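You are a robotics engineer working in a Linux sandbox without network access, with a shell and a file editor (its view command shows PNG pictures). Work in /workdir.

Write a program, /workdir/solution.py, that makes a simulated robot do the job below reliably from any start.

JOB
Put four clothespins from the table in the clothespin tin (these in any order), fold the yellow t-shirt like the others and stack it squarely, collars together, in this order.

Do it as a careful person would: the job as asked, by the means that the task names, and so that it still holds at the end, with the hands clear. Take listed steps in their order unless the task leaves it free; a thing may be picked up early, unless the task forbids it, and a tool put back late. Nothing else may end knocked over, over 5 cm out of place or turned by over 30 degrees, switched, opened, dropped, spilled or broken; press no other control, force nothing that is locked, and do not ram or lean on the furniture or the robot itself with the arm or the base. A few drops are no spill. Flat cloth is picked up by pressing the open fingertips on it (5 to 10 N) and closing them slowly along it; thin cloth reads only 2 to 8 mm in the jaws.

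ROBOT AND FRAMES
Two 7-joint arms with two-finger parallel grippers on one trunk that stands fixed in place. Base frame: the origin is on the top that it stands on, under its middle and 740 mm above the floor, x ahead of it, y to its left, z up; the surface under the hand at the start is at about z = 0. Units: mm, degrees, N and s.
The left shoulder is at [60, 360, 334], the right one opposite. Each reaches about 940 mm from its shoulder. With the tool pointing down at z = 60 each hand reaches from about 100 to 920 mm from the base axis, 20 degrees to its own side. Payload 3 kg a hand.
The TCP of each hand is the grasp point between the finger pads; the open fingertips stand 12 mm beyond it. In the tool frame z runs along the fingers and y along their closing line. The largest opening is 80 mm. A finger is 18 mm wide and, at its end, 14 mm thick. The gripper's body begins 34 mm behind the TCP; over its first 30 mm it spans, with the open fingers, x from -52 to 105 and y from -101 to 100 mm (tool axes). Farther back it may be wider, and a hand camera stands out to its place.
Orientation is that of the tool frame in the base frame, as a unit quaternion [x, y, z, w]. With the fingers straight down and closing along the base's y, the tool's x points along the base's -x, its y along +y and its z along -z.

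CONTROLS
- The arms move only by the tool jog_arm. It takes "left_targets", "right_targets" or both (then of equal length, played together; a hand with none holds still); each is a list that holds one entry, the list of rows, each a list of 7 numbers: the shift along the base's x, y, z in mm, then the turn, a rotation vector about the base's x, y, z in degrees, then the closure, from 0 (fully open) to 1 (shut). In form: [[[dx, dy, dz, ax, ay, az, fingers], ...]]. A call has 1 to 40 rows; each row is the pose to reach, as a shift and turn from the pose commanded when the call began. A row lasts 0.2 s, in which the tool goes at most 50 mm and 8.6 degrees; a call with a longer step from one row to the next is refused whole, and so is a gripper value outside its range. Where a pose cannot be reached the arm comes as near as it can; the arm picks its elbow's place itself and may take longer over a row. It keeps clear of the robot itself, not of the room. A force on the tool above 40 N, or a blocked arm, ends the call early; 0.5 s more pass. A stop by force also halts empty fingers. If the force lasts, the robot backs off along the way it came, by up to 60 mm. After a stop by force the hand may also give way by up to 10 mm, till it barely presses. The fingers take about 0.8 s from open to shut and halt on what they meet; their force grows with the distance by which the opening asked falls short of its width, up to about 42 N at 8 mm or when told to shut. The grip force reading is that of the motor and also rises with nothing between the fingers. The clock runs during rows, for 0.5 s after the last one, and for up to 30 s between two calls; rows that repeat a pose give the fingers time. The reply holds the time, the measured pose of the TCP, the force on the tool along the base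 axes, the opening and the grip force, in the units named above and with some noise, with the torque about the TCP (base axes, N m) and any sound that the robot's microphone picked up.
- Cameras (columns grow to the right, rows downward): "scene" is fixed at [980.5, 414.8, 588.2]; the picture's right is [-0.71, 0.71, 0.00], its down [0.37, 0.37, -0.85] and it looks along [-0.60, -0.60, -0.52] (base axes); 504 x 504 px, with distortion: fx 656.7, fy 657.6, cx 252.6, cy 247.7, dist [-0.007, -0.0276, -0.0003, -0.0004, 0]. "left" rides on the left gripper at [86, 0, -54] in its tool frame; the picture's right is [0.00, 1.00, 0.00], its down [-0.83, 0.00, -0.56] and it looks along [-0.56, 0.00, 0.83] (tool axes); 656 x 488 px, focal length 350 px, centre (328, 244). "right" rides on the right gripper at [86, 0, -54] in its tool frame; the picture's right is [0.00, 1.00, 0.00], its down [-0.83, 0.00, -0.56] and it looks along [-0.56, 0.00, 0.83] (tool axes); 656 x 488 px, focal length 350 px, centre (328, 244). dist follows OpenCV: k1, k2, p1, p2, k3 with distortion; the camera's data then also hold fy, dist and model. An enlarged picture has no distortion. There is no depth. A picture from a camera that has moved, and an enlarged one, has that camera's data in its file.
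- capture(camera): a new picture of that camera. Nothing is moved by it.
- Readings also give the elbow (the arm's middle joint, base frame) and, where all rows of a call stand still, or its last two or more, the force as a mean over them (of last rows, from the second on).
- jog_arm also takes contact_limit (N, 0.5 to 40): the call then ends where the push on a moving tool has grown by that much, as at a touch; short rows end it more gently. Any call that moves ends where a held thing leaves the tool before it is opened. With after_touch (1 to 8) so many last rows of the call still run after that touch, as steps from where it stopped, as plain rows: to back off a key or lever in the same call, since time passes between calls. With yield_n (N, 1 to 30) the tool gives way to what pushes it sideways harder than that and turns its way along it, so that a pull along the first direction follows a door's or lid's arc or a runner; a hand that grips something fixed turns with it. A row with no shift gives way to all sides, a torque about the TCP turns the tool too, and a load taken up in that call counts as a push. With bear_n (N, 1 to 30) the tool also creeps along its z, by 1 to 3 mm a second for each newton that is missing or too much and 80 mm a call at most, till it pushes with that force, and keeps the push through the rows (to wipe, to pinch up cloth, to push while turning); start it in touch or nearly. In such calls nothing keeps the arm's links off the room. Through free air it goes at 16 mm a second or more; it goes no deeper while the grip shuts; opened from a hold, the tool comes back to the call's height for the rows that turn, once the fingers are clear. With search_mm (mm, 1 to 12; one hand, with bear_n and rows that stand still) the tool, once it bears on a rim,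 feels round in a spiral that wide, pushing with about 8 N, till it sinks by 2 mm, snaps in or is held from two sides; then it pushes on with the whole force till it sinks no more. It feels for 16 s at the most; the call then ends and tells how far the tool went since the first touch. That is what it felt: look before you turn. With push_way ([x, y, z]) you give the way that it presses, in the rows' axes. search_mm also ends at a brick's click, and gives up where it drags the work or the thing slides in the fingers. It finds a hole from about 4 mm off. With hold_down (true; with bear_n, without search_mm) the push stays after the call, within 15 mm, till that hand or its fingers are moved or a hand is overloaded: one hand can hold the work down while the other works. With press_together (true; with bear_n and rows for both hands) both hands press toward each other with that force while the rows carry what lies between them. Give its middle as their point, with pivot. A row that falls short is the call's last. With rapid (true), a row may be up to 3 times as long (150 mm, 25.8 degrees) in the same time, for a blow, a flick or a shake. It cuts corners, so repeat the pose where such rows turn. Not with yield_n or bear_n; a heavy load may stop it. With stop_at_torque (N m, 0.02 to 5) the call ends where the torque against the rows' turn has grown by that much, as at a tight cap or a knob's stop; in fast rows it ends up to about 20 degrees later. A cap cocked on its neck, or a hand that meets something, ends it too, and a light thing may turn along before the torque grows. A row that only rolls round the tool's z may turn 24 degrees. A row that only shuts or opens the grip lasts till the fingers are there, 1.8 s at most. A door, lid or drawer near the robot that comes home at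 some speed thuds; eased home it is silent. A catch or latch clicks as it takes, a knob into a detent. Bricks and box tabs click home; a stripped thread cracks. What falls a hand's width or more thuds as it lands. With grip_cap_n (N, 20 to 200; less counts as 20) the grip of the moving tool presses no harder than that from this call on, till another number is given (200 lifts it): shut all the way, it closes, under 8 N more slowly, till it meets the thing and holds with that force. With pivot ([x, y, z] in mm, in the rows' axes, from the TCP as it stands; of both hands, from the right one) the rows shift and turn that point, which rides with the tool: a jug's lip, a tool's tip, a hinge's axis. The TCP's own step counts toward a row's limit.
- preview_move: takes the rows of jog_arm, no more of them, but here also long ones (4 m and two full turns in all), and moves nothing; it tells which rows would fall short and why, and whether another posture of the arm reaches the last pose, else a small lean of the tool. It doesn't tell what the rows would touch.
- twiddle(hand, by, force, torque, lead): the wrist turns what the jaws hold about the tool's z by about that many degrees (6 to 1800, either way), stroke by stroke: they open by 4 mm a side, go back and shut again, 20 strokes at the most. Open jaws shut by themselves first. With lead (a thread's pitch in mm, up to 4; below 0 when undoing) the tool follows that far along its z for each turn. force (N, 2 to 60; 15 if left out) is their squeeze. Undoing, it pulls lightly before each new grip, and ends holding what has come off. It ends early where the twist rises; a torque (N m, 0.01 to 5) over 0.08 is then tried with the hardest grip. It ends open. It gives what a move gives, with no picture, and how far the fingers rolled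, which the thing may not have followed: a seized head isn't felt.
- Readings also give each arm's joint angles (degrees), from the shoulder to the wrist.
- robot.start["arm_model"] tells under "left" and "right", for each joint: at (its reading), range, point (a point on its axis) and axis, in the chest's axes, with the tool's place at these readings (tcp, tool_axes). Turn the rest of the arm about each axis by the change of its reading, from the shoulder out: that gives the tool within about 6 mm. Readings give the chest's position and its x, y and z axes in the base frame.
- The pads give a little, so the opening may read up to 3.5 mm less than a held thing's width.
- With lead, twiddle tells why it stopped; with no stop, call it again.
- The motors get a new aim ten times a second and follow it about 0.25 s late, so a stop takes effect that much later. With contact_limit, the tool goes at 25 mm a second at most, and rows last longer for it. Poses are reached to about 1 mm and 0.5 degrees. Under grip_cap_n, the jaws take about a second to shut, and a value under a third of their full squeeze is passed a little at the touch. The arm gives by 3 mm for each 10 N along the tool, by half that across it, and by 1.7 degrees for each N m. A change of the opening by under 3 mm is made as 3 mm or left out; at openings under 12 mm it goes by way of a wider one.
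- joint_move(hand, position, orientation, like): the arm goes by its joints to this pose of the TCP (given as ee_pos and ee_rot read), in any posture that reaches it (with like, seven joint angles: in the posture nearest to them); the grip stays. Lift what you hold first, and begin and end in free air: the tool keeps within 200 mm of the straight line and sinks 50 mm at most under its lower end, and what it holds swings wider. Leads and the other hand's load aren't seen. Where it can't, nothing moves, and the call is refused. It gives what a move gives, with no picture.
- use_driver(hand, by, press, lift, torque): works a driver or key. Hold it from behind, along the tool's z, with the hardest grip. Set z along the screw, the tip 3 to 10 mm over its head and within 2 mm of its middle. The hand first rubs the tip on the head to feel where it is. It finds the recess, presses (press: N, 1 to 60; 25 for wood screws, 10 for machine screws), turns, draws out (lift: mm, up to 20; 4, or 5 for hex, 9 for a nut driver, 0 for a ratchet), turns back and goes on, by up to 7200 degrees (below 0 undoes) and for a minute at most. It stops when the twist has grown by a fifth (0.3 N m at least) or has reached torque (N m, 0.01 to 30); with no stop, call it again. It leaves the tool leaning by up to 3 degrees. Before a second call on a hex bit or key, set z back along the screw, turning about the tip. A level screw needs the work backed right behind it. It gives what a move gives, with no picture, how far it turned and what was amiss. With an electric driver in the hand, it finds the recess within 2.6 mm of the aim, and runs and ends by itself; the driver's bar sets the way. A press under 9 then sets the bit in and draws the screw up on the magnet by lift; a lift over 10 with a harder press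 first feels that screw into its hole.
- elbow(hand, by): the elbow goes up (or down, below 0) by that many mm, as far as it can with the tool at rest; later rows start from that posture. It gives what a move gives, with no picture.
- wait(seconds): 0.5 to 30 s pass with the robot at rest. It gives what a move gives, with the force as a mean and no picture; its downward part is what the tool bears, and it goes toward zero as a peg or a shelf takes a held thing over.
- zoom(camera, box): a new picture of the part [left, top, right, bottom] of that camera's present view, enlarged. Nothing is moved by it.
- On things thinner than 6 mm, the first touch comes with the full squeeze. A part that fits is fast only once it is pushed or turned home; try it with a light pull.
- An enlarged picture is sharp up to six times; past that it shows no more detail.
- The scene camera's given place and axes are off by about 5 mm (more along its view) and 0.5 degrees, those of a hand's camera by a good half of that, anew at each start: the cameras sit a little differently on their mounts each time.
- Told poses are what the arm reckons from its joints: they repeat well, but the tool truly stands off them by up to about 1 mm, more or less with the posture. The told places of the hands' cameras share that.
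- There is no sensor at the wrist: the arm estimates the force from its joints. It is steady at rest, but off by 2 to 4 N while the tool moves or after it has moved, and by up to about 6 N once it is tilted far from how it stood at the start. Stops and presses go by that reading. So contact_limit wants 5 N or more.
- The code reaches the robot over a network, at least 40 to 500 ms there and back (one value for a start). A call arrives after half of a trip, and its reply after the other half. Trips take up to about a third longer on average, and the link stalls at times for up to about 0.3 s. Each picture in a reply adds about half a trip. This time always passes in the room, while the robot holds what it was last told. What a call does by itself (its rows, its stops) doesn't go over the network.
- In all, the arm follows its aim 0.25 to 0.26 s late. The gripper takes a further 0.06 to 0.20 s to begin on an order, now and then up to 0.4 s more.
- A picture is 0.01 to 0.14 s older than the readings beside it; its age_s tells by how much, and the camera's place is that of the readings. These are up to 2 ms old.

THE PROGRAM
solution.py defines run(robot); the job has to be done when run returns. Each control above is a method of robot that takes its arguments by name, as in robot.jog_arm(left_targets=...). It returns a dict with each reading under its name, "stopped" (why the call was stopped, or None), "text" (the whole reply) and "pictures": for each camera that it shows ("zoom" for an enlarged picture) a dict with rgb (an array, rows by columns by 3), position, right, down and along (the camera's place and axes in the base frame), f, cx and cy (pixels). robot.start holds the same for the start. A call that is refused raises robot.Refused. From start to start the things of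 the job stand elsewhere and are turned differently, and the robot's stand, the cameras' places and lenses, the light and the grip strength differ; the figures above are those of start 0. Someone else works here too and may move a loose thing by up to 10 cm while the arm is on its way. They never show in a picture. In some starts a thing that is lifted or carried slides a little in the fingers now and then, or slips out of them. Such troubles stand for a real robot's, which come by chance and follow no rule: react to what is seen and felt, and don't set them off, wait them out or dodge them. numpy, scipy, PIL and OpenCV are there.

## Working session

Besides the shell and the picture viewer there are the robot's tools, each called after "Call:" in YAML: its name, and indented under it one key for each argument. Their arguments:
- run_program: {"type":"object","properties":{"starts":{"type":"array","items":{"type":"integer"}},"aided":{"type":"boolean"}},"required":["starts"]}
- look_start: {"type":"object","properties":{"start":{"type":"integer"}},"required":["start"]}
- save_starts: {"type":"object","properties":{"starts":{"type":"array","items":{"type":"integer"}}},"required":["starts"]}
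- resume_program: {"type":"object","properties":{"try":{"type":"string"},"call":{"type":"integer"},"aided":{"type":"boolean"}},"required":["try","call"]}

Start 0 reads:
clock: 0.0
left_ee_pos: [496.8, 178.1, 309.3]
left_ee_rot: [0.0, 1.0, 0.0, -0.001]
left_wrist_force: [-0.1, 0.1, -0.1]
left_torque: [-0.01, 0.01, -0.01]
left_grip_width: 80.0
left_grip_force: 0.1
left_joint angles: [10.8, -11.4, 11.5, 134.7, 2.8, 56.5, 20.5]
left_elbow: [73.1, 340.8, 659.9]
right_ee_pos: [549.9, -280.3, 324.9]
right_ee_rot: [0.0, 1.0, 0.0, 0.0]
right_wrist_force: [0.0, 0.0, -0.1]
right_torque: [0.0, 0.0, -0.01]
right_grip_width: 80.0
right_grip_force: 0.0
right_joint angles: [5.5, -8.2, 3.6, 129.1, 0.6, 59.1, 8.8]
right_elbow: [95.9, -350.8, 659.0]
chest position: [0.2, -0.2, 334.1]
chest axes: [[1.0, 0.0, 0.0], [0.0, 1.0, 0.0], [0.0, 0.0, 1.0]]
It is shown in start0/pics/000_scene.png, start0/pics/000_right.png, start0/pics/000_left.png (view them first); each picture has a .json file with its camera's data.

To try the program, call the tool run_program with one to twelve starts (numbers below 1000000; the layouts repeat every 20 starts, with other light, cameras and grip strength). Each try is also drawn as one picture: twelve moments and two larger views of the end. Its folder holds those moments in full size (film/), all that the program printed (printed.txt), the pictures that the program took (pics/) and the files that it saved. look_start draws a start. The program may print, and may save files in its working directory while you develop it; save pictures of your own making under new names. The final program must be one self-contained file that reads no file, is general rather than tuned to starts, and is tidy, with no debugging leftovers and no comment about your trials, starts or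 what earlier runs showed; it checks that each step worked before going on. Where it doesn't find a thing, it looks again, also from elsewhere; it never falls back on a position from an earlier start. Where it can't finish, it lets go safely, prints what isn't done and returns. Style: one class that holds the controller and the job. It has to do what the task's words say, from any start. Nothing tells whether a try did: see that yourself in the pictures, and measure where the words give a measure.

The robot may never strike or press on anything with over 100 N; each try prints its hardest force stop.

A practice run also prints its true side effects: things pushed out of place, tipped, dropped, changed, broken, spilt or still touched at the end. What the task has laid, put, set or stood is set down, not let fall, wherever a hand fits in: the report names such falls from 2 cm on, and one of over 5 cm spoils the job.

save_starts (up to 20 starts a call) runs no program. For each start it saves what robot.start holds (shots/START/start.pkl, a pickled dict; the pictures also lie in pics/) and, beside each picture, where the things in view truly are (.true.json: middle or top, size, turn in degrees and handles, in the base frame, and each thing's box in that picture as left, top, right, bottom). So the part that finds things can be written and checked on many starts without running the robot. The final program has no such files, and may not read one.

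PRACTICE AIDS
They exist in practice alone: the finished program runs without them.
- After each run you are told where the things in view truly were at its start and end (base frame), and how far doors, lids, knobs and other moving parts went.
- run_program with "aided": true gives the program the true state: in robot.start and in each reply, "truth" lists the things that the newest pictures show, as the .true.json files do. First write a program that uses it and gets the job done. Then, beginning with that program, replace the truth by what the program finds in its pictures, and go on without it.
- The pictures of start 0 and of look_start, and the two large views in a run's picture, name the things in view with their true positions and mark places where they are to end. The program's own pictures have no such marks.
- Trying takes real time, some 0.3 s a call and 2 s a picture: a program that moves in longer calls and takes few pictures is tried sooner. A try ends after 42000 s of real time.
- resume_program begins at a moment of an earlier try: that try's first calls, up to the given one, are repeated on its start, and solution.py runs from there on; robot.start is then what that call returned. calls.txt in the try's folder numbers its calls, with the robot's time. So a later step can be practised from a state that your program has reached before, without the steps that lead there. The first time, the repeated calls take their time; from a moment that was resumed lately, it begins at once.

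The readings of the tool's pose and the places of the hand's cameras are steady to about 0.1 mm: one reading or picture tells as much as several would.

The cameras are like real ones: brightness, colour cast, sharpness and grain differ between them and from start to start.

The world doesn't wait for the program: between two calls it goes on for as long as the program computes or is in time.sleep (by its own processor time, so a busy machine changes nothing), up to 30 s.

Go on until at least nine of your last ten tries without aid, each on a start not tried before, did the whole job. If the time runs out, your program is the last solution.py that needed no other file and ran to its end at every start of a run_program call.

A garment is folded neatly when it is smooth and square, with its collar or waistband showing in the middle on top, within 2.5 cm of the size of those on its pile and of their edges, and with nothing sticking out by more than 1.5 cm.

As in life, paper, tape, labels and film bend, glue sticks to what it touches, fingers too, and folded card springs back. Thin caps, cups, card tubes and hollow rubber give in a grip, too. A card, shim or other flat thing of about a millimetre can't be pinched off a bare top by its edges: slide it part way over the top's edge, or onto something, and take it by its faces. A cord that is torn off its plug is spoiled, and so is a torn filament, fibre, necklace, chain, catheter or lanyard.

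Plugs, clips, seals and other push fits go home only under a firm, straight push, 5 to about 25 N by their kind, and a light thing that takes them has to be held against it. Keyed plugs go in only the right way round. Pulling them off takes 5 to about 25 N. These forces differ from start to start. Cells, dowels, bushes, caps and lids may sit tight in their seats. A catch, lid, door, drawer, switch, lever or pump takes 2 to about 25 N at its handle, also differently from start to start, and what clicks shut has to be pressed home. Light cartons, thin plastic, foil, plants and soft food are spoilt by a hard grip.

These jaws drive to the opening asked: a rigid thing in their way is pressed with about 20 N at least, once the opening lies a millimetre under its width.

```bash
cd /workdir; ls -laR . | head -50; cat start0/pics/*.json; nproc; free -g; python3 -c "import cv2, numpy, scipy; print(cv2.__version__, numpy.__version__, scipy.__version__)"; pip list 2>/dev/null
```

```text
.:
total 16
drwxr-xr-x  4 agent agent 4096 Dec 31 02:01 .
drwxr-xr-x 22 root  root  4096 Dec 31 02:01 ..
drwxr-xr-x  2 agent agent 4096 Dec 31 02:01 pics
drwxr-xr-x  3 agent agent 4096 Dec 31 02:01 start0

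./pics:
total 8
drwxr-xr-x 2 agent agent 4096 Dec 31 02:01 .
drwxr-xr-x 4 agent agent 4096 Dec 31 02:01 ..

./start0:
total 12
drwxr-xr-x 3 agent agent 4096 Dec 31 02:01 .
drwxr-xr-x 4 agent agent 4096 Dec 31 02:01 ..
drwxr-xr-x 2 agent agent 4096 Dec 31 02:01 pics

./start0/pics:
total 1276
drwxr-xr-x 2 agent agent   4096 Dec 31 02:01 .
drwxr-xr-x 3 agent agent   4096 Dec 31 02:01 ..
-rw-r--r-- 1 agent agent    194 Jan  1  1970 000_left.json
-rw-r--r-- 1 agent agent 400845 Jan  1  1970 000_left.png
-rw-r--r-- 1 agent agent    193 Jan  1  1970 000_right.json
-rw-r--r-- 1 agent agent 502235 Jan  1  1970 000_right.png
-rw-r--r-- 1 agent agent    275 Jan  1  1970 000_scene.json
-rw-r--r-- 1 agent agent 380020 Jan  1  1970 000_scene.png
{"position": [409.7, 178.4, 362.7], "right": [-0.0009, 1.0, -0.0013], "down": [0.8269, 0.0014, 0.5623], "along": [0.5623, -0.0006, -0.8269], "f": 350.0, "cx": 328.0, "cy": 244.0, "age_s": 0.022}{"position": [463.2, -280.2, 379.0], "right": [-0.0002, 1.0, -0.0008], "down": [0.8265, 0.0006, 0.563], "along": [0.563, -0.0005, -0.8265], "f": 350.0, "cx": 328.0, "cy": 244.0, "age_s": 0.027}{"position": [980.5, 414.8, 588.2], "right": [-0.7086, 0.7056, 0.0], "down": [0.3701, 0.3717, -0.8514], "along": [-0.6008, -0.6033, -0.5245], "f": 656.7, "cx": 252.6, "cy": 247.7, "fy": 657.6, "dist": [-0.007, -0.0276, -0.0003, -0.0004, 0], "model": "radial", "age_s": 0.044}2
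               total        used        free      shared  buff/cache   available
Mem:               3           0           3           0           0           3
Swap:              0           0           0
4.12.0 2.3.5 1.16.1
```

View /workdir/start0/pics/000_scene.png

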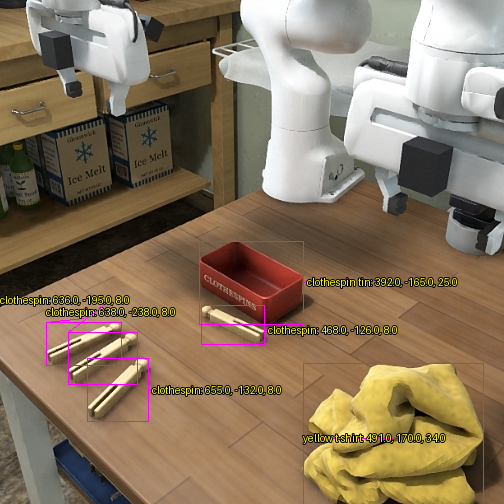

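View /workdir/start0/pics/000_right.png

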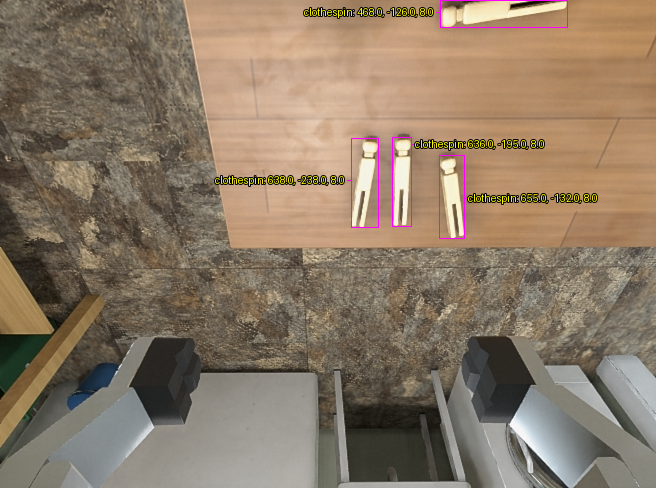

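View /workdir/start0/pics/000_left.png

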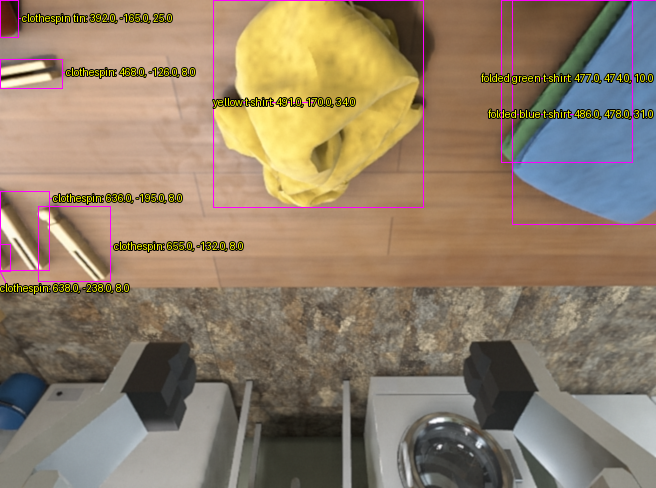

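Call:
save_starts:
  starts: [0,1,2,3,4,5,6,7,8,9,10,11,12,13,14,15,16,17,18,19]

```text
shots/0: start.pkl, pics/000_scene.true.json, pics/000_right.true.json, pics/000_left.true.json
shots/1: start.pkl, pics/000_scene.true.json, pics/000_right.true.json, pics/000_left.true.json
shots/2: start.pkl, pics/000_scene.true.json, pics/000_right.true.json, pics/000_left.true.json
shots/3: start.pkl, pics/000_scene.true.json, pics/000_right.true.json, pics/000_left.true.json
shots/4: start.pkl, pics/000_scene.true.json, pics/000_right.true.json, pics/000_left.true.json
shots/5: start.pkl, pics/000_scene.true.json, pics/000_right.true.json, pics/000_left.true.json
shots/6: start.pkl, pics/000_scene.true.json, pics/000_right.true.json, pics/000_left.true.json
shots/7: start.pkl, pics/000_scene.true.json, pics/000_right.true.json, pics/000_left.true.json
shots/8: start.pkl, pics/000_scene.true.json, pics/000_right.true.json, pics/000_left.true.json
shots/9: start.pkl, pics/000_scene.true.json, pics/000_right.true.json, pics/000_left.true.json
shots/10: start.pkl, pics/000_scene.true.json, pics/000_right.true.json, pics/000_left.true.json
shots/11: start.pkl, pics/000_scene.true.json, pics/000_right.true.json, pics/000_left.true.json
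shots/12: start.pkl, pics/000_scene.true.json, pics/000_right.true.json, pics/000_left.true.json
shots/13: start.pkl, pics/000_scene.true.json, pics/000_right.true.json, pics/000_left.true.json
shots/14: start.pkl, pics/000_scene.true.json, pics/000_right.true.json, pics/000_left.true.json
shots/15: start.pkl, pics/000_scene.true.json, pics/000_right.true.json, pics/000_left.true.json
shots/16: start.pkl, pics/000_scene.true.json, pics/000_right.true.json, pics/000_left.true.json
shots/17: start.pkl, pics/000_scene.true.json, pics/000_right.true.json, pics/000_left.true.json
shots/18: start.pkl, pics/000_scene.true.json, pics/000_right.true.json, pics/000_left.true.json
shots/19: start.pkl, pics/000_scene.true.json, pics/000_right.true.json, pics/000_left.true.json
```

Call:
look_start:
  start: 1

```text
clock: 0.0
left_ee_pos: [546.3, 147.9, 285.1]
left_ee_rot: [0.0, 1.0, 0.0, 0.0]
left_wrist_force: [0.0, -0.1, 0.0]
left_torque: [0.01, -0.01, 0.03]
left_grip_width: 80.0
left_grip_force: 0.0
left_joint angles: [18.2, 0.1, 5.3, 125.7, 0.0, 54.3, 23.5]
left_elbow: [136.1, 326.9, 650.0]
right_ee_pos: [513.3, -254.2, 338.6]
right_ee_rot: [-0.001, 1.0, -0.001, 0.0]
right_wrist_force: [0.0, 0.1, -0.1]
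right_torque: [-0.04, 0.0, 0.01]
right_grip_width: 80.0
right_grip_force: 0.1
right_joint angles: [7.0, -14.4, 5.9, 133.4, 1.5, 60.9, 11.9]
right_elbow: [59.8, -351.9, 661.2]
chest position: [-0.1, 0.1, 334.1]
chest axes: [[1.0, 0.0, 0.0], [0.0, 1.0, 0.0], [0.0, 0.0, 1.0]]
pictures: runs/002_start1/pics/000_scene.png, runs/002_start1/pics/000_right.png, runs/002_start1/pics/000_left.png
```

```bash
cd /workdir; mkdir -p dev; cat > dev/mont.py <<'E'
import sys,cv2,numpy as np
def mont(ims,cols,w=None,labels=None):
    out=[]
    for i,im in enumerate(ims):
        if isinstance(im,str): im=cv2.imread(im)
        if im.ndim==2: im=cv2.cvtColor(im,cv2.COLOR_GRAY2BGR)
        if w: im=cv2.resize(im,(w,int(im.shape[0]*w/im.shape[1])),interpolation=cv2.INTER_AREA)
        im=im.copy()
        if labels: cv2.putText(im,str(labels[i]),(4,16),0,0.55,(0,0,0),3);cv2.putText(im,str(labels[i]),(4,16),0,0.55,(255,255,255),1)
        out.append(im)
    H=max(i.shape[0] for i in out);W=max(i.shape[1] for i in out)
    rows=(len(out)+cols-1)//cols
    M=np.zeros((rows*H,cols*W,3),np.uint8)
    for i,im in enumerate(out):
        M[(i//cols)*H:(i//cols)*H+im.shape[0],(i%cols)*W:(i%cols)*W+im.shape[1]]=im
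    return M
if __name__=='__main__':
    o,cols,w=sys.argv[1],int(sys.argv[2]),int(sys.argv[3]); fs=sys.argv[4:]
    import os
    cv2.imwrite(o,mont(fs,cols,w,[os.path.basename(f)[:-4] for f in fs]))
E
python3 - <<'E'
import sys;sys.path.insert(0,'dev')
from mont import *
for c in ['scene','left','right']:
    cv2.imwrite(f'/tmp/m_{c}.png',mont([f'shots/{i}/pics/000_{c}.png' for i in range(20)],5,380,list(range(20))))
E
```

```text
(no output)
```

View /tmp/m_scene.png

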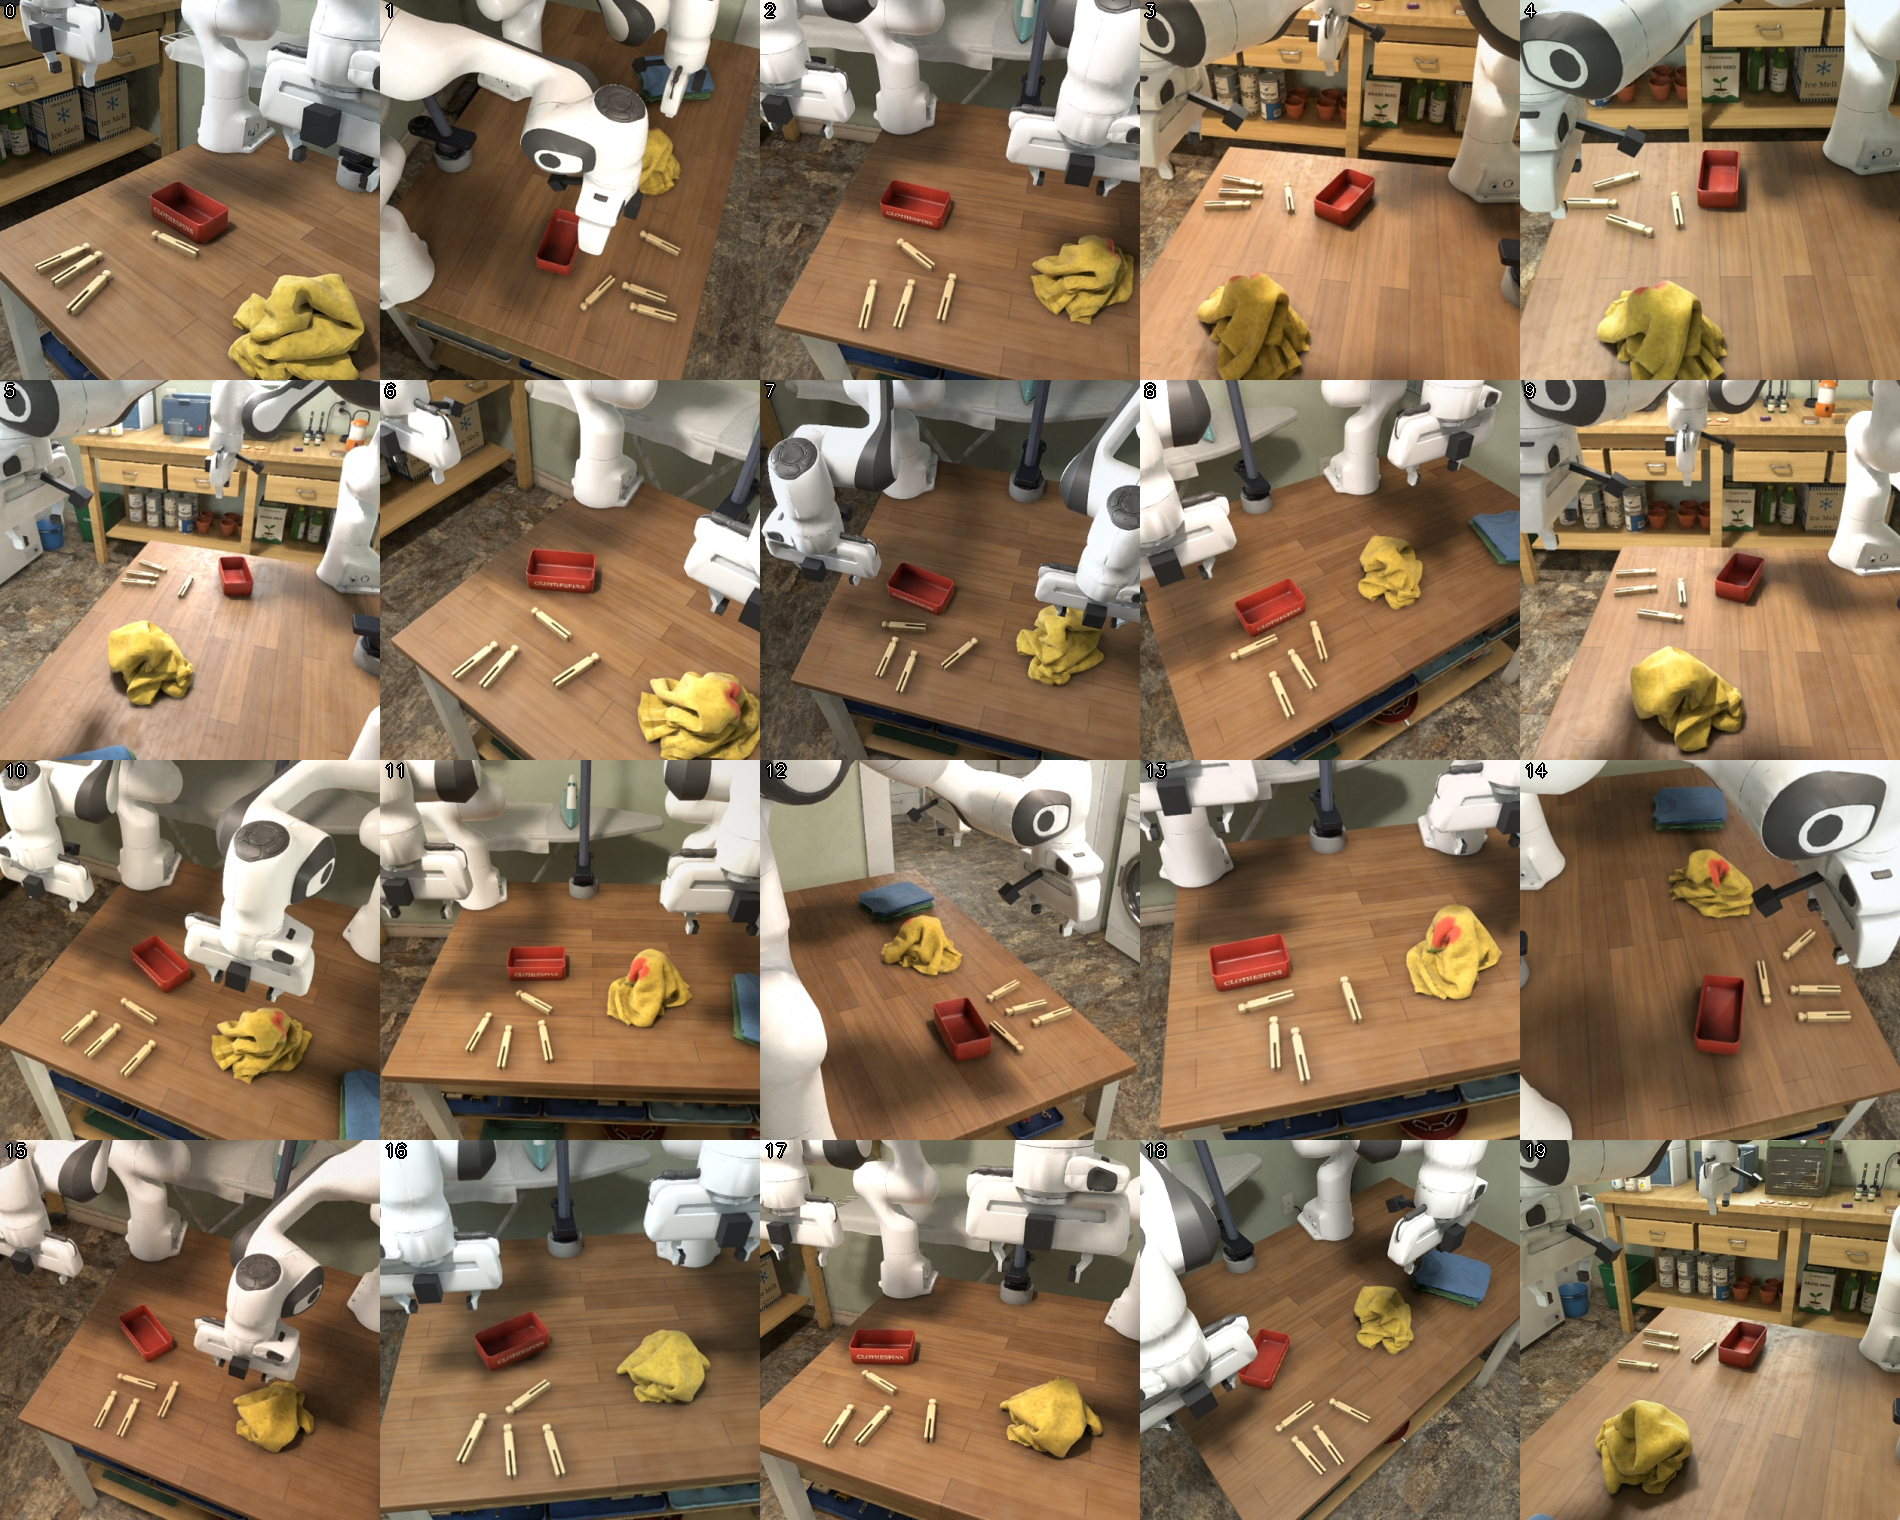

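View /tmp/m_left.png

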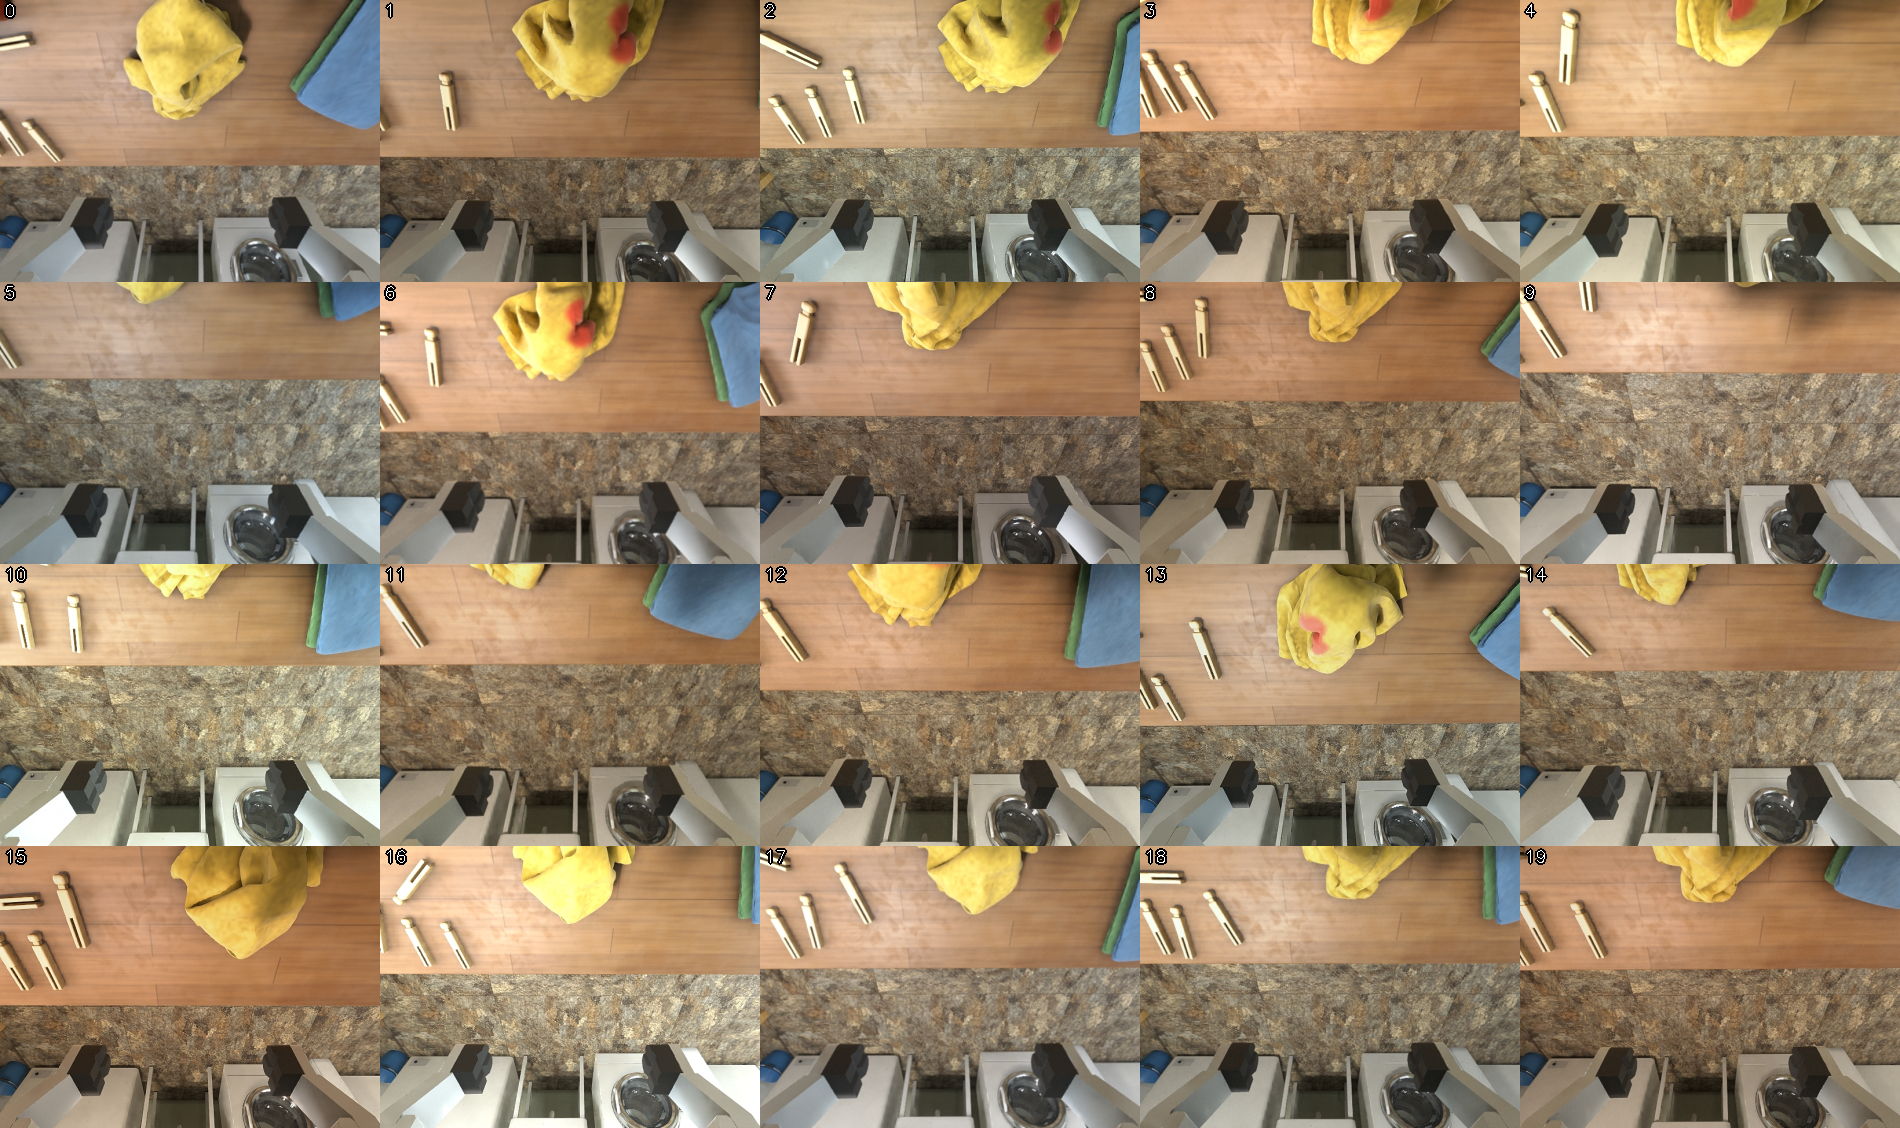

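```bash
cd /workdir; python3 - <<'E'
import json,pickle
for i in range(20):
    t=json.load(open(f'shots/{i}/pics/000_scene.true.json'))['things']
    d=pickle.load(open(f'shots/{i}/start.pkl','rb'))
    s=f'{i}: cam {d["pictures"]["scene"]["position"]} f{d["pictures"]["scene"]["f"]} base {d["arm_model"]["left"]["point"][0]} {d["chest position"]}\n'
    for o in t:
        if o['name']=='yellow t-shirt': s+=f"   Y {o['centre']} own {o['own_corners']} neck {o['neck']} top {o['top_z']}\n"
        else: s+=f"   {o['name'][:12]} {o['centre']} {o['yaw']}"+(str(o['size']) if o['name']!='clothespin' else '')+';'
    if i<20: print(s.replace('.0',''))
E
```

```text
0: cam [980.5 414.8 588.2] f656.7 base [60, 360, 0] [0.2, -0.2, 334.1]
   clothespin [655, -132, 8] 17;   clothespin [638, -238, 8] -6;   clothespin [636, -195, 8] 4;   clothespin [468, -126, 8] 98;   Y [491, 170, 34] own [[499, 208, 2], [512, 151, 2], [503, 71, 1], [435, 207, 1]] neck [492, 132, 54] top 112
   clothespin t [392, -165, 25] 89[150, 85, 50];   folded blue  [486, 478, 31] 67[189, 229, 21];   folded green [477, 474, 10] 65[189, 229, 21];Traceback (most recent call last):
  File "<stdin>", line 8, in <module>
KeyError: 'centre'
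```

```bash
cd /workdir; python3 - <<'E'
import json,pickle
for i in range(20):
    t={}
    for c in ['scene','left','right']:
        for k,o in enumerate(json.load(open(f'shots/{i}/pics/000_{c}.true.json'))['things']):
            if 'centre' in o: t[(o['name'],tuple(o['centre']))]=o
            else: print('??',o)
    d=pickle.load(open(f'shots/{i}/start.pkl','rb'))
    s=f'{i}: cam {d["pictures"]["scene"]["position"]} f{d["pictures"]["scene"]["f"]} \n'
    for o in t.values():
        if o['name']=='yellow t-shirt': s+=f"   Y {o['centre'][:2]} top {o['top_z']};"
        else: s+=f" {o['name'][-12:-4]} {o['centre'][:2]} {o['yaw']}"+(str(o['size']) if 'blue' in o['name'] else '')+';'
    if i<20: print(s.replace('.0','').replace('clothe','p'))
E
```

```text
0: cam [980.5 414.8 588.2] f656.7 
 p [655, -132] 17; p [638, -238] -6; p [636, -195] 4; p [468, -126] 98;   Y [491, 170] top 112; othespin [392, -165] 89; blue t-s [486, 478] 67[189, 229, 21]; reen t-s [477, 474] 65;
?? {'name': 'pin tin', 'top': [383.0, -157.0, 4.0], 'size': [144.0, 79.0], 'yaw': 93.0}
?? {'name': 'pin tin', 'top': [383.0, -157.0, 4.0], 'size': [144.0, 79.0], 'yaw': 93.0}
?? {'name': 'pin tin', 'top': [383.0, -157.0, 4.0], 'size': [144.0, 79.0], 'yaw': 93.0}
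1: cam [ 623.6 -741.3 1102.6] f680.5 
 p [606, -206] -1; p [637, -244] 4; p [605, -65] -11; p [506, -245] 66;   Y [501, 173] top 120; othespin [383, -157] 93;
?? {'name': 'pin tin', 'top': [401.0, -220.0, 4.0], 'size': [144.0, 79.0], 'yaw': 86.0}
?? {'name': 'pin tin', 'top': [401.0, -220.0, 4.0], 'size': [144.0, 79.0], 'yaw': 86.0}
?? {'name': 'pin tin', 'top': [401.0, -220.0, 4.0], 'size': [144.0, 79.0], 'yaw': 86.0}
2: cam [1023.1    5.5  765.3] f556.1 
 p [658, -242] 9; p [523, -186] 61; p [641, -173] 1; p [608, -95] 0;   Y [501, 173] top 120; othespin [401, -220] 86;
?? {'name': 'pin tin', 'top': [379.0, -204.0, 4.0], 'size': [144.0, 79.0], 'yaw': 67.0}
?? {'name': 'pin tin', 'top': [379.0, -204.0, 4.0], 'size': [144.0, 79.0], 'yaw': 67.0}
?? {'name': 'pin tin', 'top': [379.0, -204.0, 4.0], 'size': [144.0, 79.0], 'yaw': 67.0}
3: cam [288.9 615.5 665.1] f596.5 
 p [641, -240] -7; p [647, -148] 12; p [630, -196] 6; p [512, -199] 108;   Y [489, 167] top 120; othespin [379, -204] 67;
?? {'name': 'pin tin', 'top': [391.0, -227.0, 4.0], 'size': [144.0, 79.0], 'yaw': 85.0}
?? {'name': 'pin tin', 'top': [391.0, -227.0, 4.0], 'size': [144.0, 79.0], 'yaw': 85.0}
?? {'name': 'pin tin', 'top': [391.0, -227.0, 4.0], 'size': [144.0, 79.0], 'yaw': 85.0}
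4: cam [409.3 607.4 681.4] f643.3 
 p [620, -245] 26; p [661, -169] -2; p [480, -146] 99; p [574, -99] -24;   Y [489, 167] top 120; othespin [391, -227] 85;
?? {'name': 'pin tin', 'top': [377.0, -223.0, 4.0], 'size': [144.0, 79.0], 'yaw': 110.0}
?? {'name': 'pin tin', 'top': [377.0, -223.0, 4.0], 'size': [144.0, 79.0], 'yaw': 110.0}
?? {'name': 'pin tin', 'top': [377.0, -223.0, 4.0], 'size': [144.0, 79.0], 'yaw': 110.0}
5: cam [252.3 669.3 608.1] f460.3 
 p [647, -223] -14; p [653, -123] 9; p [509, -146] 88; p [658, -166] 3;   Y [499, 170] top 112; othespin [377, -223] 110; blue t-s [489, 493] 119[189, 229, 21];
6: cam [928.9 207.9 759.3] f587.1 
 p [644, -181] 5; p [505, -170] 85; p [559, -60] -15; p [663, -228] -5;   Y [501, 173] top 120; othespin [385, -235] 122;
?? {'name': 'pin tin', 'top': [435.0, -190.0, 4.0], 'size': [144.0, 79.0], 'yaw': 80.0}
?? {'name': 'pin tin', 'top': [435.0, -190.0, 4.0], 'size': [144.0, 79.0], 'yaw': 80.0}
?? {'name': 'pin tin', 'top': [435.0, -190.0, 4.0], 'size': [144.0, 79.0], 'yaw': 80.0}
7: cam [1116.4   72.9 1085.4] f680.5 
 p [574, -52] -33; p [649, -157] -2; p [626, -212] -3; p [539, -201] 100;   Y [491, 170] top 112; othespin [435, -190] 80;
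?? {'name': 'pin tin', 'top': [446.0, -150.0, 4.0], 'size': [144.0, 79.0], 'yaw': 93.0}
?? {'name': 'pin tin', 'top': [446.0, -150.0, 4.0], 'size': [144.0, 79.0], 'yaw': 93.0}
?? {'name': 'pin tin', 'top': [446.0, -150.0, 4.0], 'size': [144.0, 79.0], 'yaw': 93.0}
8: cam [1020.1 -323.5  712.3] f498.9 
 p [650, -222] -4; p [520, -226] 89; p [575, -94] -16; p [621, -161] 1;   Y [491, 170] top 112; othespin [446, -150] 93;
?? {'name': 'pin tin', 'top': [389.0, -211.0, 4.0], 'size': [144.0, 79.0], 'yaw': 69.0}
?? {'name': 'pin tin', 'top': [389.0, -211.0, 4.0], 'size': [144.0, 79.0], 'yaw': 69.0}
?? {'name': 'pin tin', 'top': [389.0, -211.0, 4.0], 'size': [144.0, 79.0], 'yaw': 69.0}
9: cam [431.9 698.4 615.1] f562.1 
 p [662, -247] 8; p [574, -68] -10; p [534, -166] 99; p [649, -167] 14;   Y [499, 170] top 112; othespin [389, -211] 69;
?? {'name': 'pin tin', 'top': [388.0, -138.0, 4.0], 'size': [144.0, 79.0], 'yaw': 64.0}
?? {'name': 'pin tin', 'top': [388.0, -138.0, 4.0], 'size': [144.0, 79.0], 'yaw': 64.0}
?? {'name': 'pin tin', 'top': [388.0, -138.0, 4.0], 'size': [144.0, 79.0], 'yaw': 64.0}
10: cam [1164.1  297.6 1015.7] f680.5 
 p [638, -160] -14; p [646, -63] -12; p [629, -228] -13; p [532, -125] 77;   Y [501, 173] top 120; othespin [388, -138] 64;
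11: cam [1.1003e+03 3000e-01 6.6250e+02] f465.2 
 p [624, -225] -13; p [659, -161] 0; p [641, -76] 15; p [531, -114] 57;   Y [489, 167] top 120; othespin [413, -118] 93; blue t-s [551, 457] 75[189, 229, 21]; reen t-s [541, 457] 72;
?? {'name': 'pin tin', 'top': [445.0, -176.0, 4.0], 'size': [144.0, 79.0], 'yaw': 83.0}
?? {'name': 'pin tin', 'top': [445.0, -176.0, 4.0], 'size': [144.0, 79.0], 'yaw': 83.0}
?? {'name': 'pin tin', 'top': [445.0, -176.0, 4.0], 'size': [144.0, 79.0], 'yaw': 83.0}
12: cam [  44.7 -949.5  739.3] f680.5 
 p [528, -227] 96; p [624, -157] -6; p [658, -211] 2; p [610, -75] 15;   Y [501, 173] top 120; othespin [445, -176] 83; blue t-s [548, 510] 99[189, 229, 21]; reen t-s [537, 499] 97;
?? {'name': 'pin tin', 'top': [439.0, -245.0, 4.0], 'size': [144.0, 79.0], 'yaw': 94.0}
?? {'name': 'pin tin', 'top': [439.0, -245.0, 4.0], 'size': [144.0, 79.0], 'yaw': 94.0}
?? {'name': 'pin tin', 'top': [439.0, -245.0, 4.0], 'size': [144.0, 79.0], 'yaw': 94.0}
13: cam [1057.4 -197.7  676.3] f578.5 
 p [531, -223] 98; p [623, -217] -4; p [655, -178] 2; p [555, -65] 1;   Y [489, 167] top 120; othespin [439, -245] 94;
?? {'name': 'pin tin', 'top': [427.0, -202.0, 4.0], 'size': [144.0, 79.0], 'yaw': 70.0}
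?? {'name': 'pin tin', 'top': [427.0, -202.0, 4.0], 'size': [144.0, 79.0], 'yaw': 70.0}
?? {'name': 'pin tin', 'top': [427.0, -202.0, 4.0], 'size': [144.0, 79.0], 'yaw': 70.0}
14: cam [ 299.9 -620.   760. ] f571.6 
 p [631, -244] -12; p [648, -56] 32; p [637, -180] -13; p [538, -138] 81;   Y [489, 167] top 120; othespin [427, -202] 70;
?? {'name': 'pin tin', 'top': [396.0, -218.0, 4.0], 'size': [144.0, 79.0], 'yaw': 57.0}
?? {'name': 'pin tin', 'top': [396.0, -218.0, 4.0], 'size': [144.0, 79.0], 'yaw': 57.0}
?? {'name': 'pin tin', 'top': [396.0, -218.0, 4.0], 'size': [144.0, 79.0], 'yaw': 57.0}
15: cam [1069.7  197.2 1109. ] f651.6 
 p [632, -214] 3; p [533, -179] 93; p [631, -152] 3; p [548, -82] 2;   Y [499, 170] top 112; othespin [396, -218] 57;
?? {'name': 'pin tin', 'top': [392.0, -152.0, 4.0], 'size': [144.0, 79.0], 'yaw': 117.0}
?? {'name': 'pin tin', 'top': [392.0, -152.0, 4.0], 'size': [144.0, 79.0], 'yaw': 117.0}
?? {'name': 'pin tin', 'top': [392.0, -152.0, 4.0], 'size': [144.0, 79.0], 'yaw': 117.0}
16: cam [1057.   -83.   705.5] f556.1 
 p [659, -78] 11; p [538, -121] 128; p [652, -158] 5; p [621, -226] -20;   Y [499, 170] top 112; othespin [392, -152] 117;
?? {'name': 'pin tin', 'top': [404.0, -249.0, 4.0], 'size': [144.0, 79.0], 'yaw': 107.0}
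?? {'name': 'pin tin', 'top': [404.0, -249.0, 4.0], 'size': [144.0, 79.0], 'yaw': 107.0}
?? {'name': 'pin tin', 'top': [404.0, -249.0, 4.0], 'size': [144.0, 79.0], 'yaw': 107.0}
17: cam [1075.   178.7  595.6] f512.7 
 p [572, -53] 18; p [507, -207] 71; p [646, -218] 6; p [624, -154] -6;   Y [499, 170] top 112; othespin [404, -249] 107;
?? {'name': 'pin tin', 'top': [390.0, -162.0, 4.0], 'size': [144.0, 79.0], 'yaw': 123.0}
?? {'name': 'pin tin', 'top': [390.0, -162.0, 4.0], 'size': [144.0, 79.0], 'yaw': 123.0}
?? {'name': 'pin tin', 'top': [390.0, -162.0, 4.0], 'size': [144.0, 79.0], 'yaw': 123.0}
18: cam [ 898.8 -364.4  790.2] f476.1 
 p [651, -229] 1; p [561, -196] 89; p [662, -181] -5; p [632, -89] 19;   Y [491, 170] top 112; othespin [390, -162] 123;
?? {'name': 'pin tin', 'top': [420.0, -228.0, 4.0], 'size': [144.0, 79.0], 'yaw': 86.0}
?? {'name': 'pin tin', 'top': [420.0, -228.0, 4.0], 'size': [144.0, 79.0], 'yaw': 86.0}
?? {'name': 'pin tin', 'top': [420.0, -228.0, 4.0], 'size': [144.0, 79.0], 'yaw': 86.0}
19: cam [194.4 581.2 564.6] f506.8 
 p [647, -70] 9; p [631, -166] 3; p [662, -223] 4; p [513, -185] 79;   Y [491, 170] top 112; othespin [420, -228] 86; blue t-s [487, 453] 78[189, 229, 21]; reen t-s [478, 454] 75;
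```

```bash
cd /workdir; cat > solution.py <<'E'
import numpy as np, time, os, sys, pickle
from scipy.spatial.transform import Rotation as Rot, Slerp
DOWN = Rot.from_quat([0,1,0,0])
def pose(yaw=0,pitch=0,roll=0):
    return Rot.from_euler('z',yaw,degrees=True)*Rot.from_euler('y',pitch,degrees=True)*Rot.from_euler('x',roll,degrees=True)*DOWN
class C:
    def __init__(s,robot):
        s.r=robot; s.last=robot.start; s.grip={'left':0,'right':0}
    def pos(s,h): return np.array(s.last[h+'_ee_pos'],float)
    def rot(s,h): return Rot.from_quat(s.last[h+'_ee_rot'])
    def move(s,speed=45,**goals):
        n=1;d={}
        for h,(p,R) in goals.items():
            dp=np.array(p,float)-s.pos(h); dr=(R*s.rot(h).inv()).as_rotvec(degrees=True)
            d[h]=np.r_[dp,dr]; n=max(n,int(np.ceil(max(np.linalg.norm(dp)/speed,np.linalg.norm(dr)/8))))
        kw={h+'_targets':[[list(v*(i+1)/n)+[s.grip[h]] for i in range(n)]] for h,v in d.items()}
        t=time.time()
        s.last=s.r.jog_arm(**kw)
        print('move',n,'rows',round(time.time()-t,1),'s',s.last['stopped'],list(s.last.get('pictures',{})),s.last['clock'],{h:s.pos(h) for h in goals})
def run(robot):
    print(os.getcwd(),sys.version,os.listdir('.'),os.path.exists('/workdir/dev/mont.py'), os.cpu_count())
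    print([a for a in dir(robot) if not a.startswith('_')])
    c=C(robot)
    c.move(left=([400,300,600],pose(0,30)),right=([400,-200,600],pose(0,30)))
    print(c.last['text'])
    for cam in ['left','right','scene']:
        t=time.time(); r=robot.capture(camera=cam); print(time.time()-t, r['text'][:300], list(r))
    c.move(left=([450,480,300],pose(0,30)),right=([400,0,600],pose(0,30)))
    robot.capture(camera='left');robot.capture(camera='right')
    t=time.time();r=robot.zoom(camera='left',box=[164,60,492,304]); print(time.time()-t,r['text'],{k:(v.shape if k=='rgb' else v) for k,v in r['pictures']['zoom'].items()})
    c.move(left=([350,480,120],pose(0,-10)))
    robot.capture(camera='left')
    c.move(left=([480,330,200],pose(0,-10)))
    c.move(left=([480,330,150],pose(80,-10)))
    robot.capture(camera='left')
E
```

```text
(no output)
```

Call:
run_program:
  starts: [0]
  aided: true

```text
start 0: the program ran to its end; ended at 20 s after 13 calls; force stops 0; side effects: none; picture: runs/003_start0/film.png
truly, at the start (base frame, mm): clothespin middle [655.0, -132.0, 8.0], turned 17.0 degrees; clothespin middle [638.0, -238.0, 8.0], turned -6.0 degrees; clothespin middle [636.0, -195.0, 8.0], turned 4.0 degrees; clothespin middle [468.0, -126.0, 8.0], turned 98.0 degrees; yellow t-shirt middle [491.0, 170.0, 34.0], its own corners (two of the hem, then the upper outer ends) [[499.0, 208.0, 2.0], [512.0, 151.0, 2.0], [503.0, 71.0, 1.0], [435.0, 207.0, 1.0]], the middle of its top edge [492.0, 132.0, 54.0], 18% lying open; clothespin tin middle [392.0, -165.0, 25.0], turned 89.0 degrees; folded blue t-shirt middle [486.0, 478.0, 31.0], turned 67.0 degrees; folded green t-shirt middle [477.0, 474.0, 10.0], turned 65.0 degrees
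truly, at the end (base frame, mm): clothespin middle [655.0, -132.0, 8.0], turned 17.0 degrees; pin tin top [392.0, -165.0, 4.0], turned 89.0 degrees; clothespin middle [638.0, -238.0, 8.0], turned -6.0 degrees; clothespin middle [636.0, -195.0, 8.0], turned 4.0 degrees; clothespin middle [468.0, -126.0, 8.0], turned 98.0 degrees; yellow t-shirt middle [491.0, 170.0, 34.0], its own corners (two of the hem, then the upper outer ends) [[499.0, 208.0, 2.0], [512.0, 151.0, 2.0], [503.0, 71.0, 1.0], [435.0, 207.0, 1.0]], the middle of its top edge [492.0, 132.0, 54.0], 18% lying open; folded blue t-shirt middle [486.0, 478.0, 31.0], turned 67.0 degrees; folded green t-shirt middle [477.0, 474.0, 10.0], turned 65.0 degrees
/workdir/runs/003_start0 3.13.15 (main, Aug  5 2026, 12:25:43) [GCC 15.3.0] ['.link', 'solution.py', 'printed.txt', 'pics'] True 2
['Refused', 'start']
move 8 rows 11.6 s None [] 2.3 {'left': array([400. , 299.7, 600.3]), 'right': array([ 399.7, -200.5,  600.7])}
clock: 2.3
left_ee_pos: [400.0, 299.7, 600.3]
left_ee_rot: [0.002, 0.967, 0.0, -0.253]
left_wrist_force: [0.7, -2.0, 2.2]
left_torque: [0.09, -0.01, -0.2]
left_grip_width: 80.0
left_grip_force: 0.0
left_joint angles: [6.2, -12.7, 0.8, 90.4, 4.7, 131.4, 8.9]
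left_elbow: [70.9, 358.2, 660.2]
right_ee_pos: [399.7, -200.5, 600.7]
right_ee_rot: [0.0, 0.967, -0.002, -0.255]
right_wrist_force: [0.2, -0.8, -3.1]
right_torque: [-0.03, 0.26, -0.06]
right_grip_width: 80.0
right_grip_force: 0.2
right_joint angles: [9.7, -8.7, 7.8, 86.4, 12.2, 130.2, 22.7]
right_elbow: [91.0, -342.8, 659.1]
left joints allow a turn about the tool's z of: [220.0, -110.0]
right joints allow a turn about the tool's z of: [100.0, -230.0]
chest position: [0.2, -0.2, 334.1]
chest axes: [[1.0, 0.0, -0.0001], [0.0, 1.0, 0.0], [0.0001, 0.0, 1.0]]
2.987356185913086 taken ['stopped', 'text', 'taken', 'truth', 'pictures']
3.177834987640381 taken ['stopped', 'text', 'taken', 'truth', 'pictures']
3.3581924438476562 taken ['stopped', 'text', 'taken', 'truth', 'pictures']
move 8 rows 17.1 s None [] 7.1 {'left': array([450.6, 479.1, 300.7]), 'right': array([ 4.007e+02, -1.000e-01,  5.996e+02])}
3.379937171936035 2.00 times; it has an f, cx and cy of its own {'position': array([402.9, 479.5, 390.3]), 'right': array([-0.0046,  1.    , -0.002 ]), 'down': array([0.9981, 0.0048, 0.0622]), 'along': array([ 0.0622, -0.0018, -0.9981]), 'f': 699.9, 'cx': 328.0, 'cy': 368.0, 'age_s': 0.016, 'rgb': (488, 656, 3)}
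move 6 rows 22.3 s None [] 12.2 {'left': array([349.3, 481.2, 119.1])}
move 5 rows 17.9 s None [] 15.4 {'left': array([480.4, 330.8, 200. ])}
move 11 rows 19.6 s None [] 19.2 {'left': array([479.9, 329.3, 149.8])}
```

```bash
cd /workdir; ls -R runs/003_start0; cat runs/003_start0/calls.txt; python3 dev/mont.py /tmp/a.png 3 656 runs/003_start0/pics/00[1-9]*.png runs/003_start0/pics/01*.png
```

```text
runs/003_start0:
calls.txt
film
film.png
pics
printed.txt
solution.py

runs/003_start0/film:
00_0s.png
01_0s.png
02_4s.png
03_4s.png
04_4s.png
05_12s.png
06_12s.png
07_19s.png
08_19s.png
09_19s.png
10_20s.png
11_20s.png

runs/003_start0/pics:
000_left.json
000_left.png
000_right.json
000_right.png
000_scene.json
000_scene.png
002_left.json
002_left.png
003_right.json
003_right.png
004_scene.json
004_scene.png
006_left.json
006_left.png
007_right.json
007_right.png
008_zoom.json
008_zoom.png
011_left.json
011_left.png
015_left.json
015_left.png
1 2.3 s jog_arm
2 2.7 s capture
3 3.2 s capture
4 3.8 s capture
5 7.1 s jog_arm
6 7.5 s capture
7 8.0 s capture
8 8.6 s zoom
9 12.2 s jog_arm
10 12.6 s capture
11 15.4 s jog_arm
12 19.2 s jog_arm
13 19.6 s capture
```

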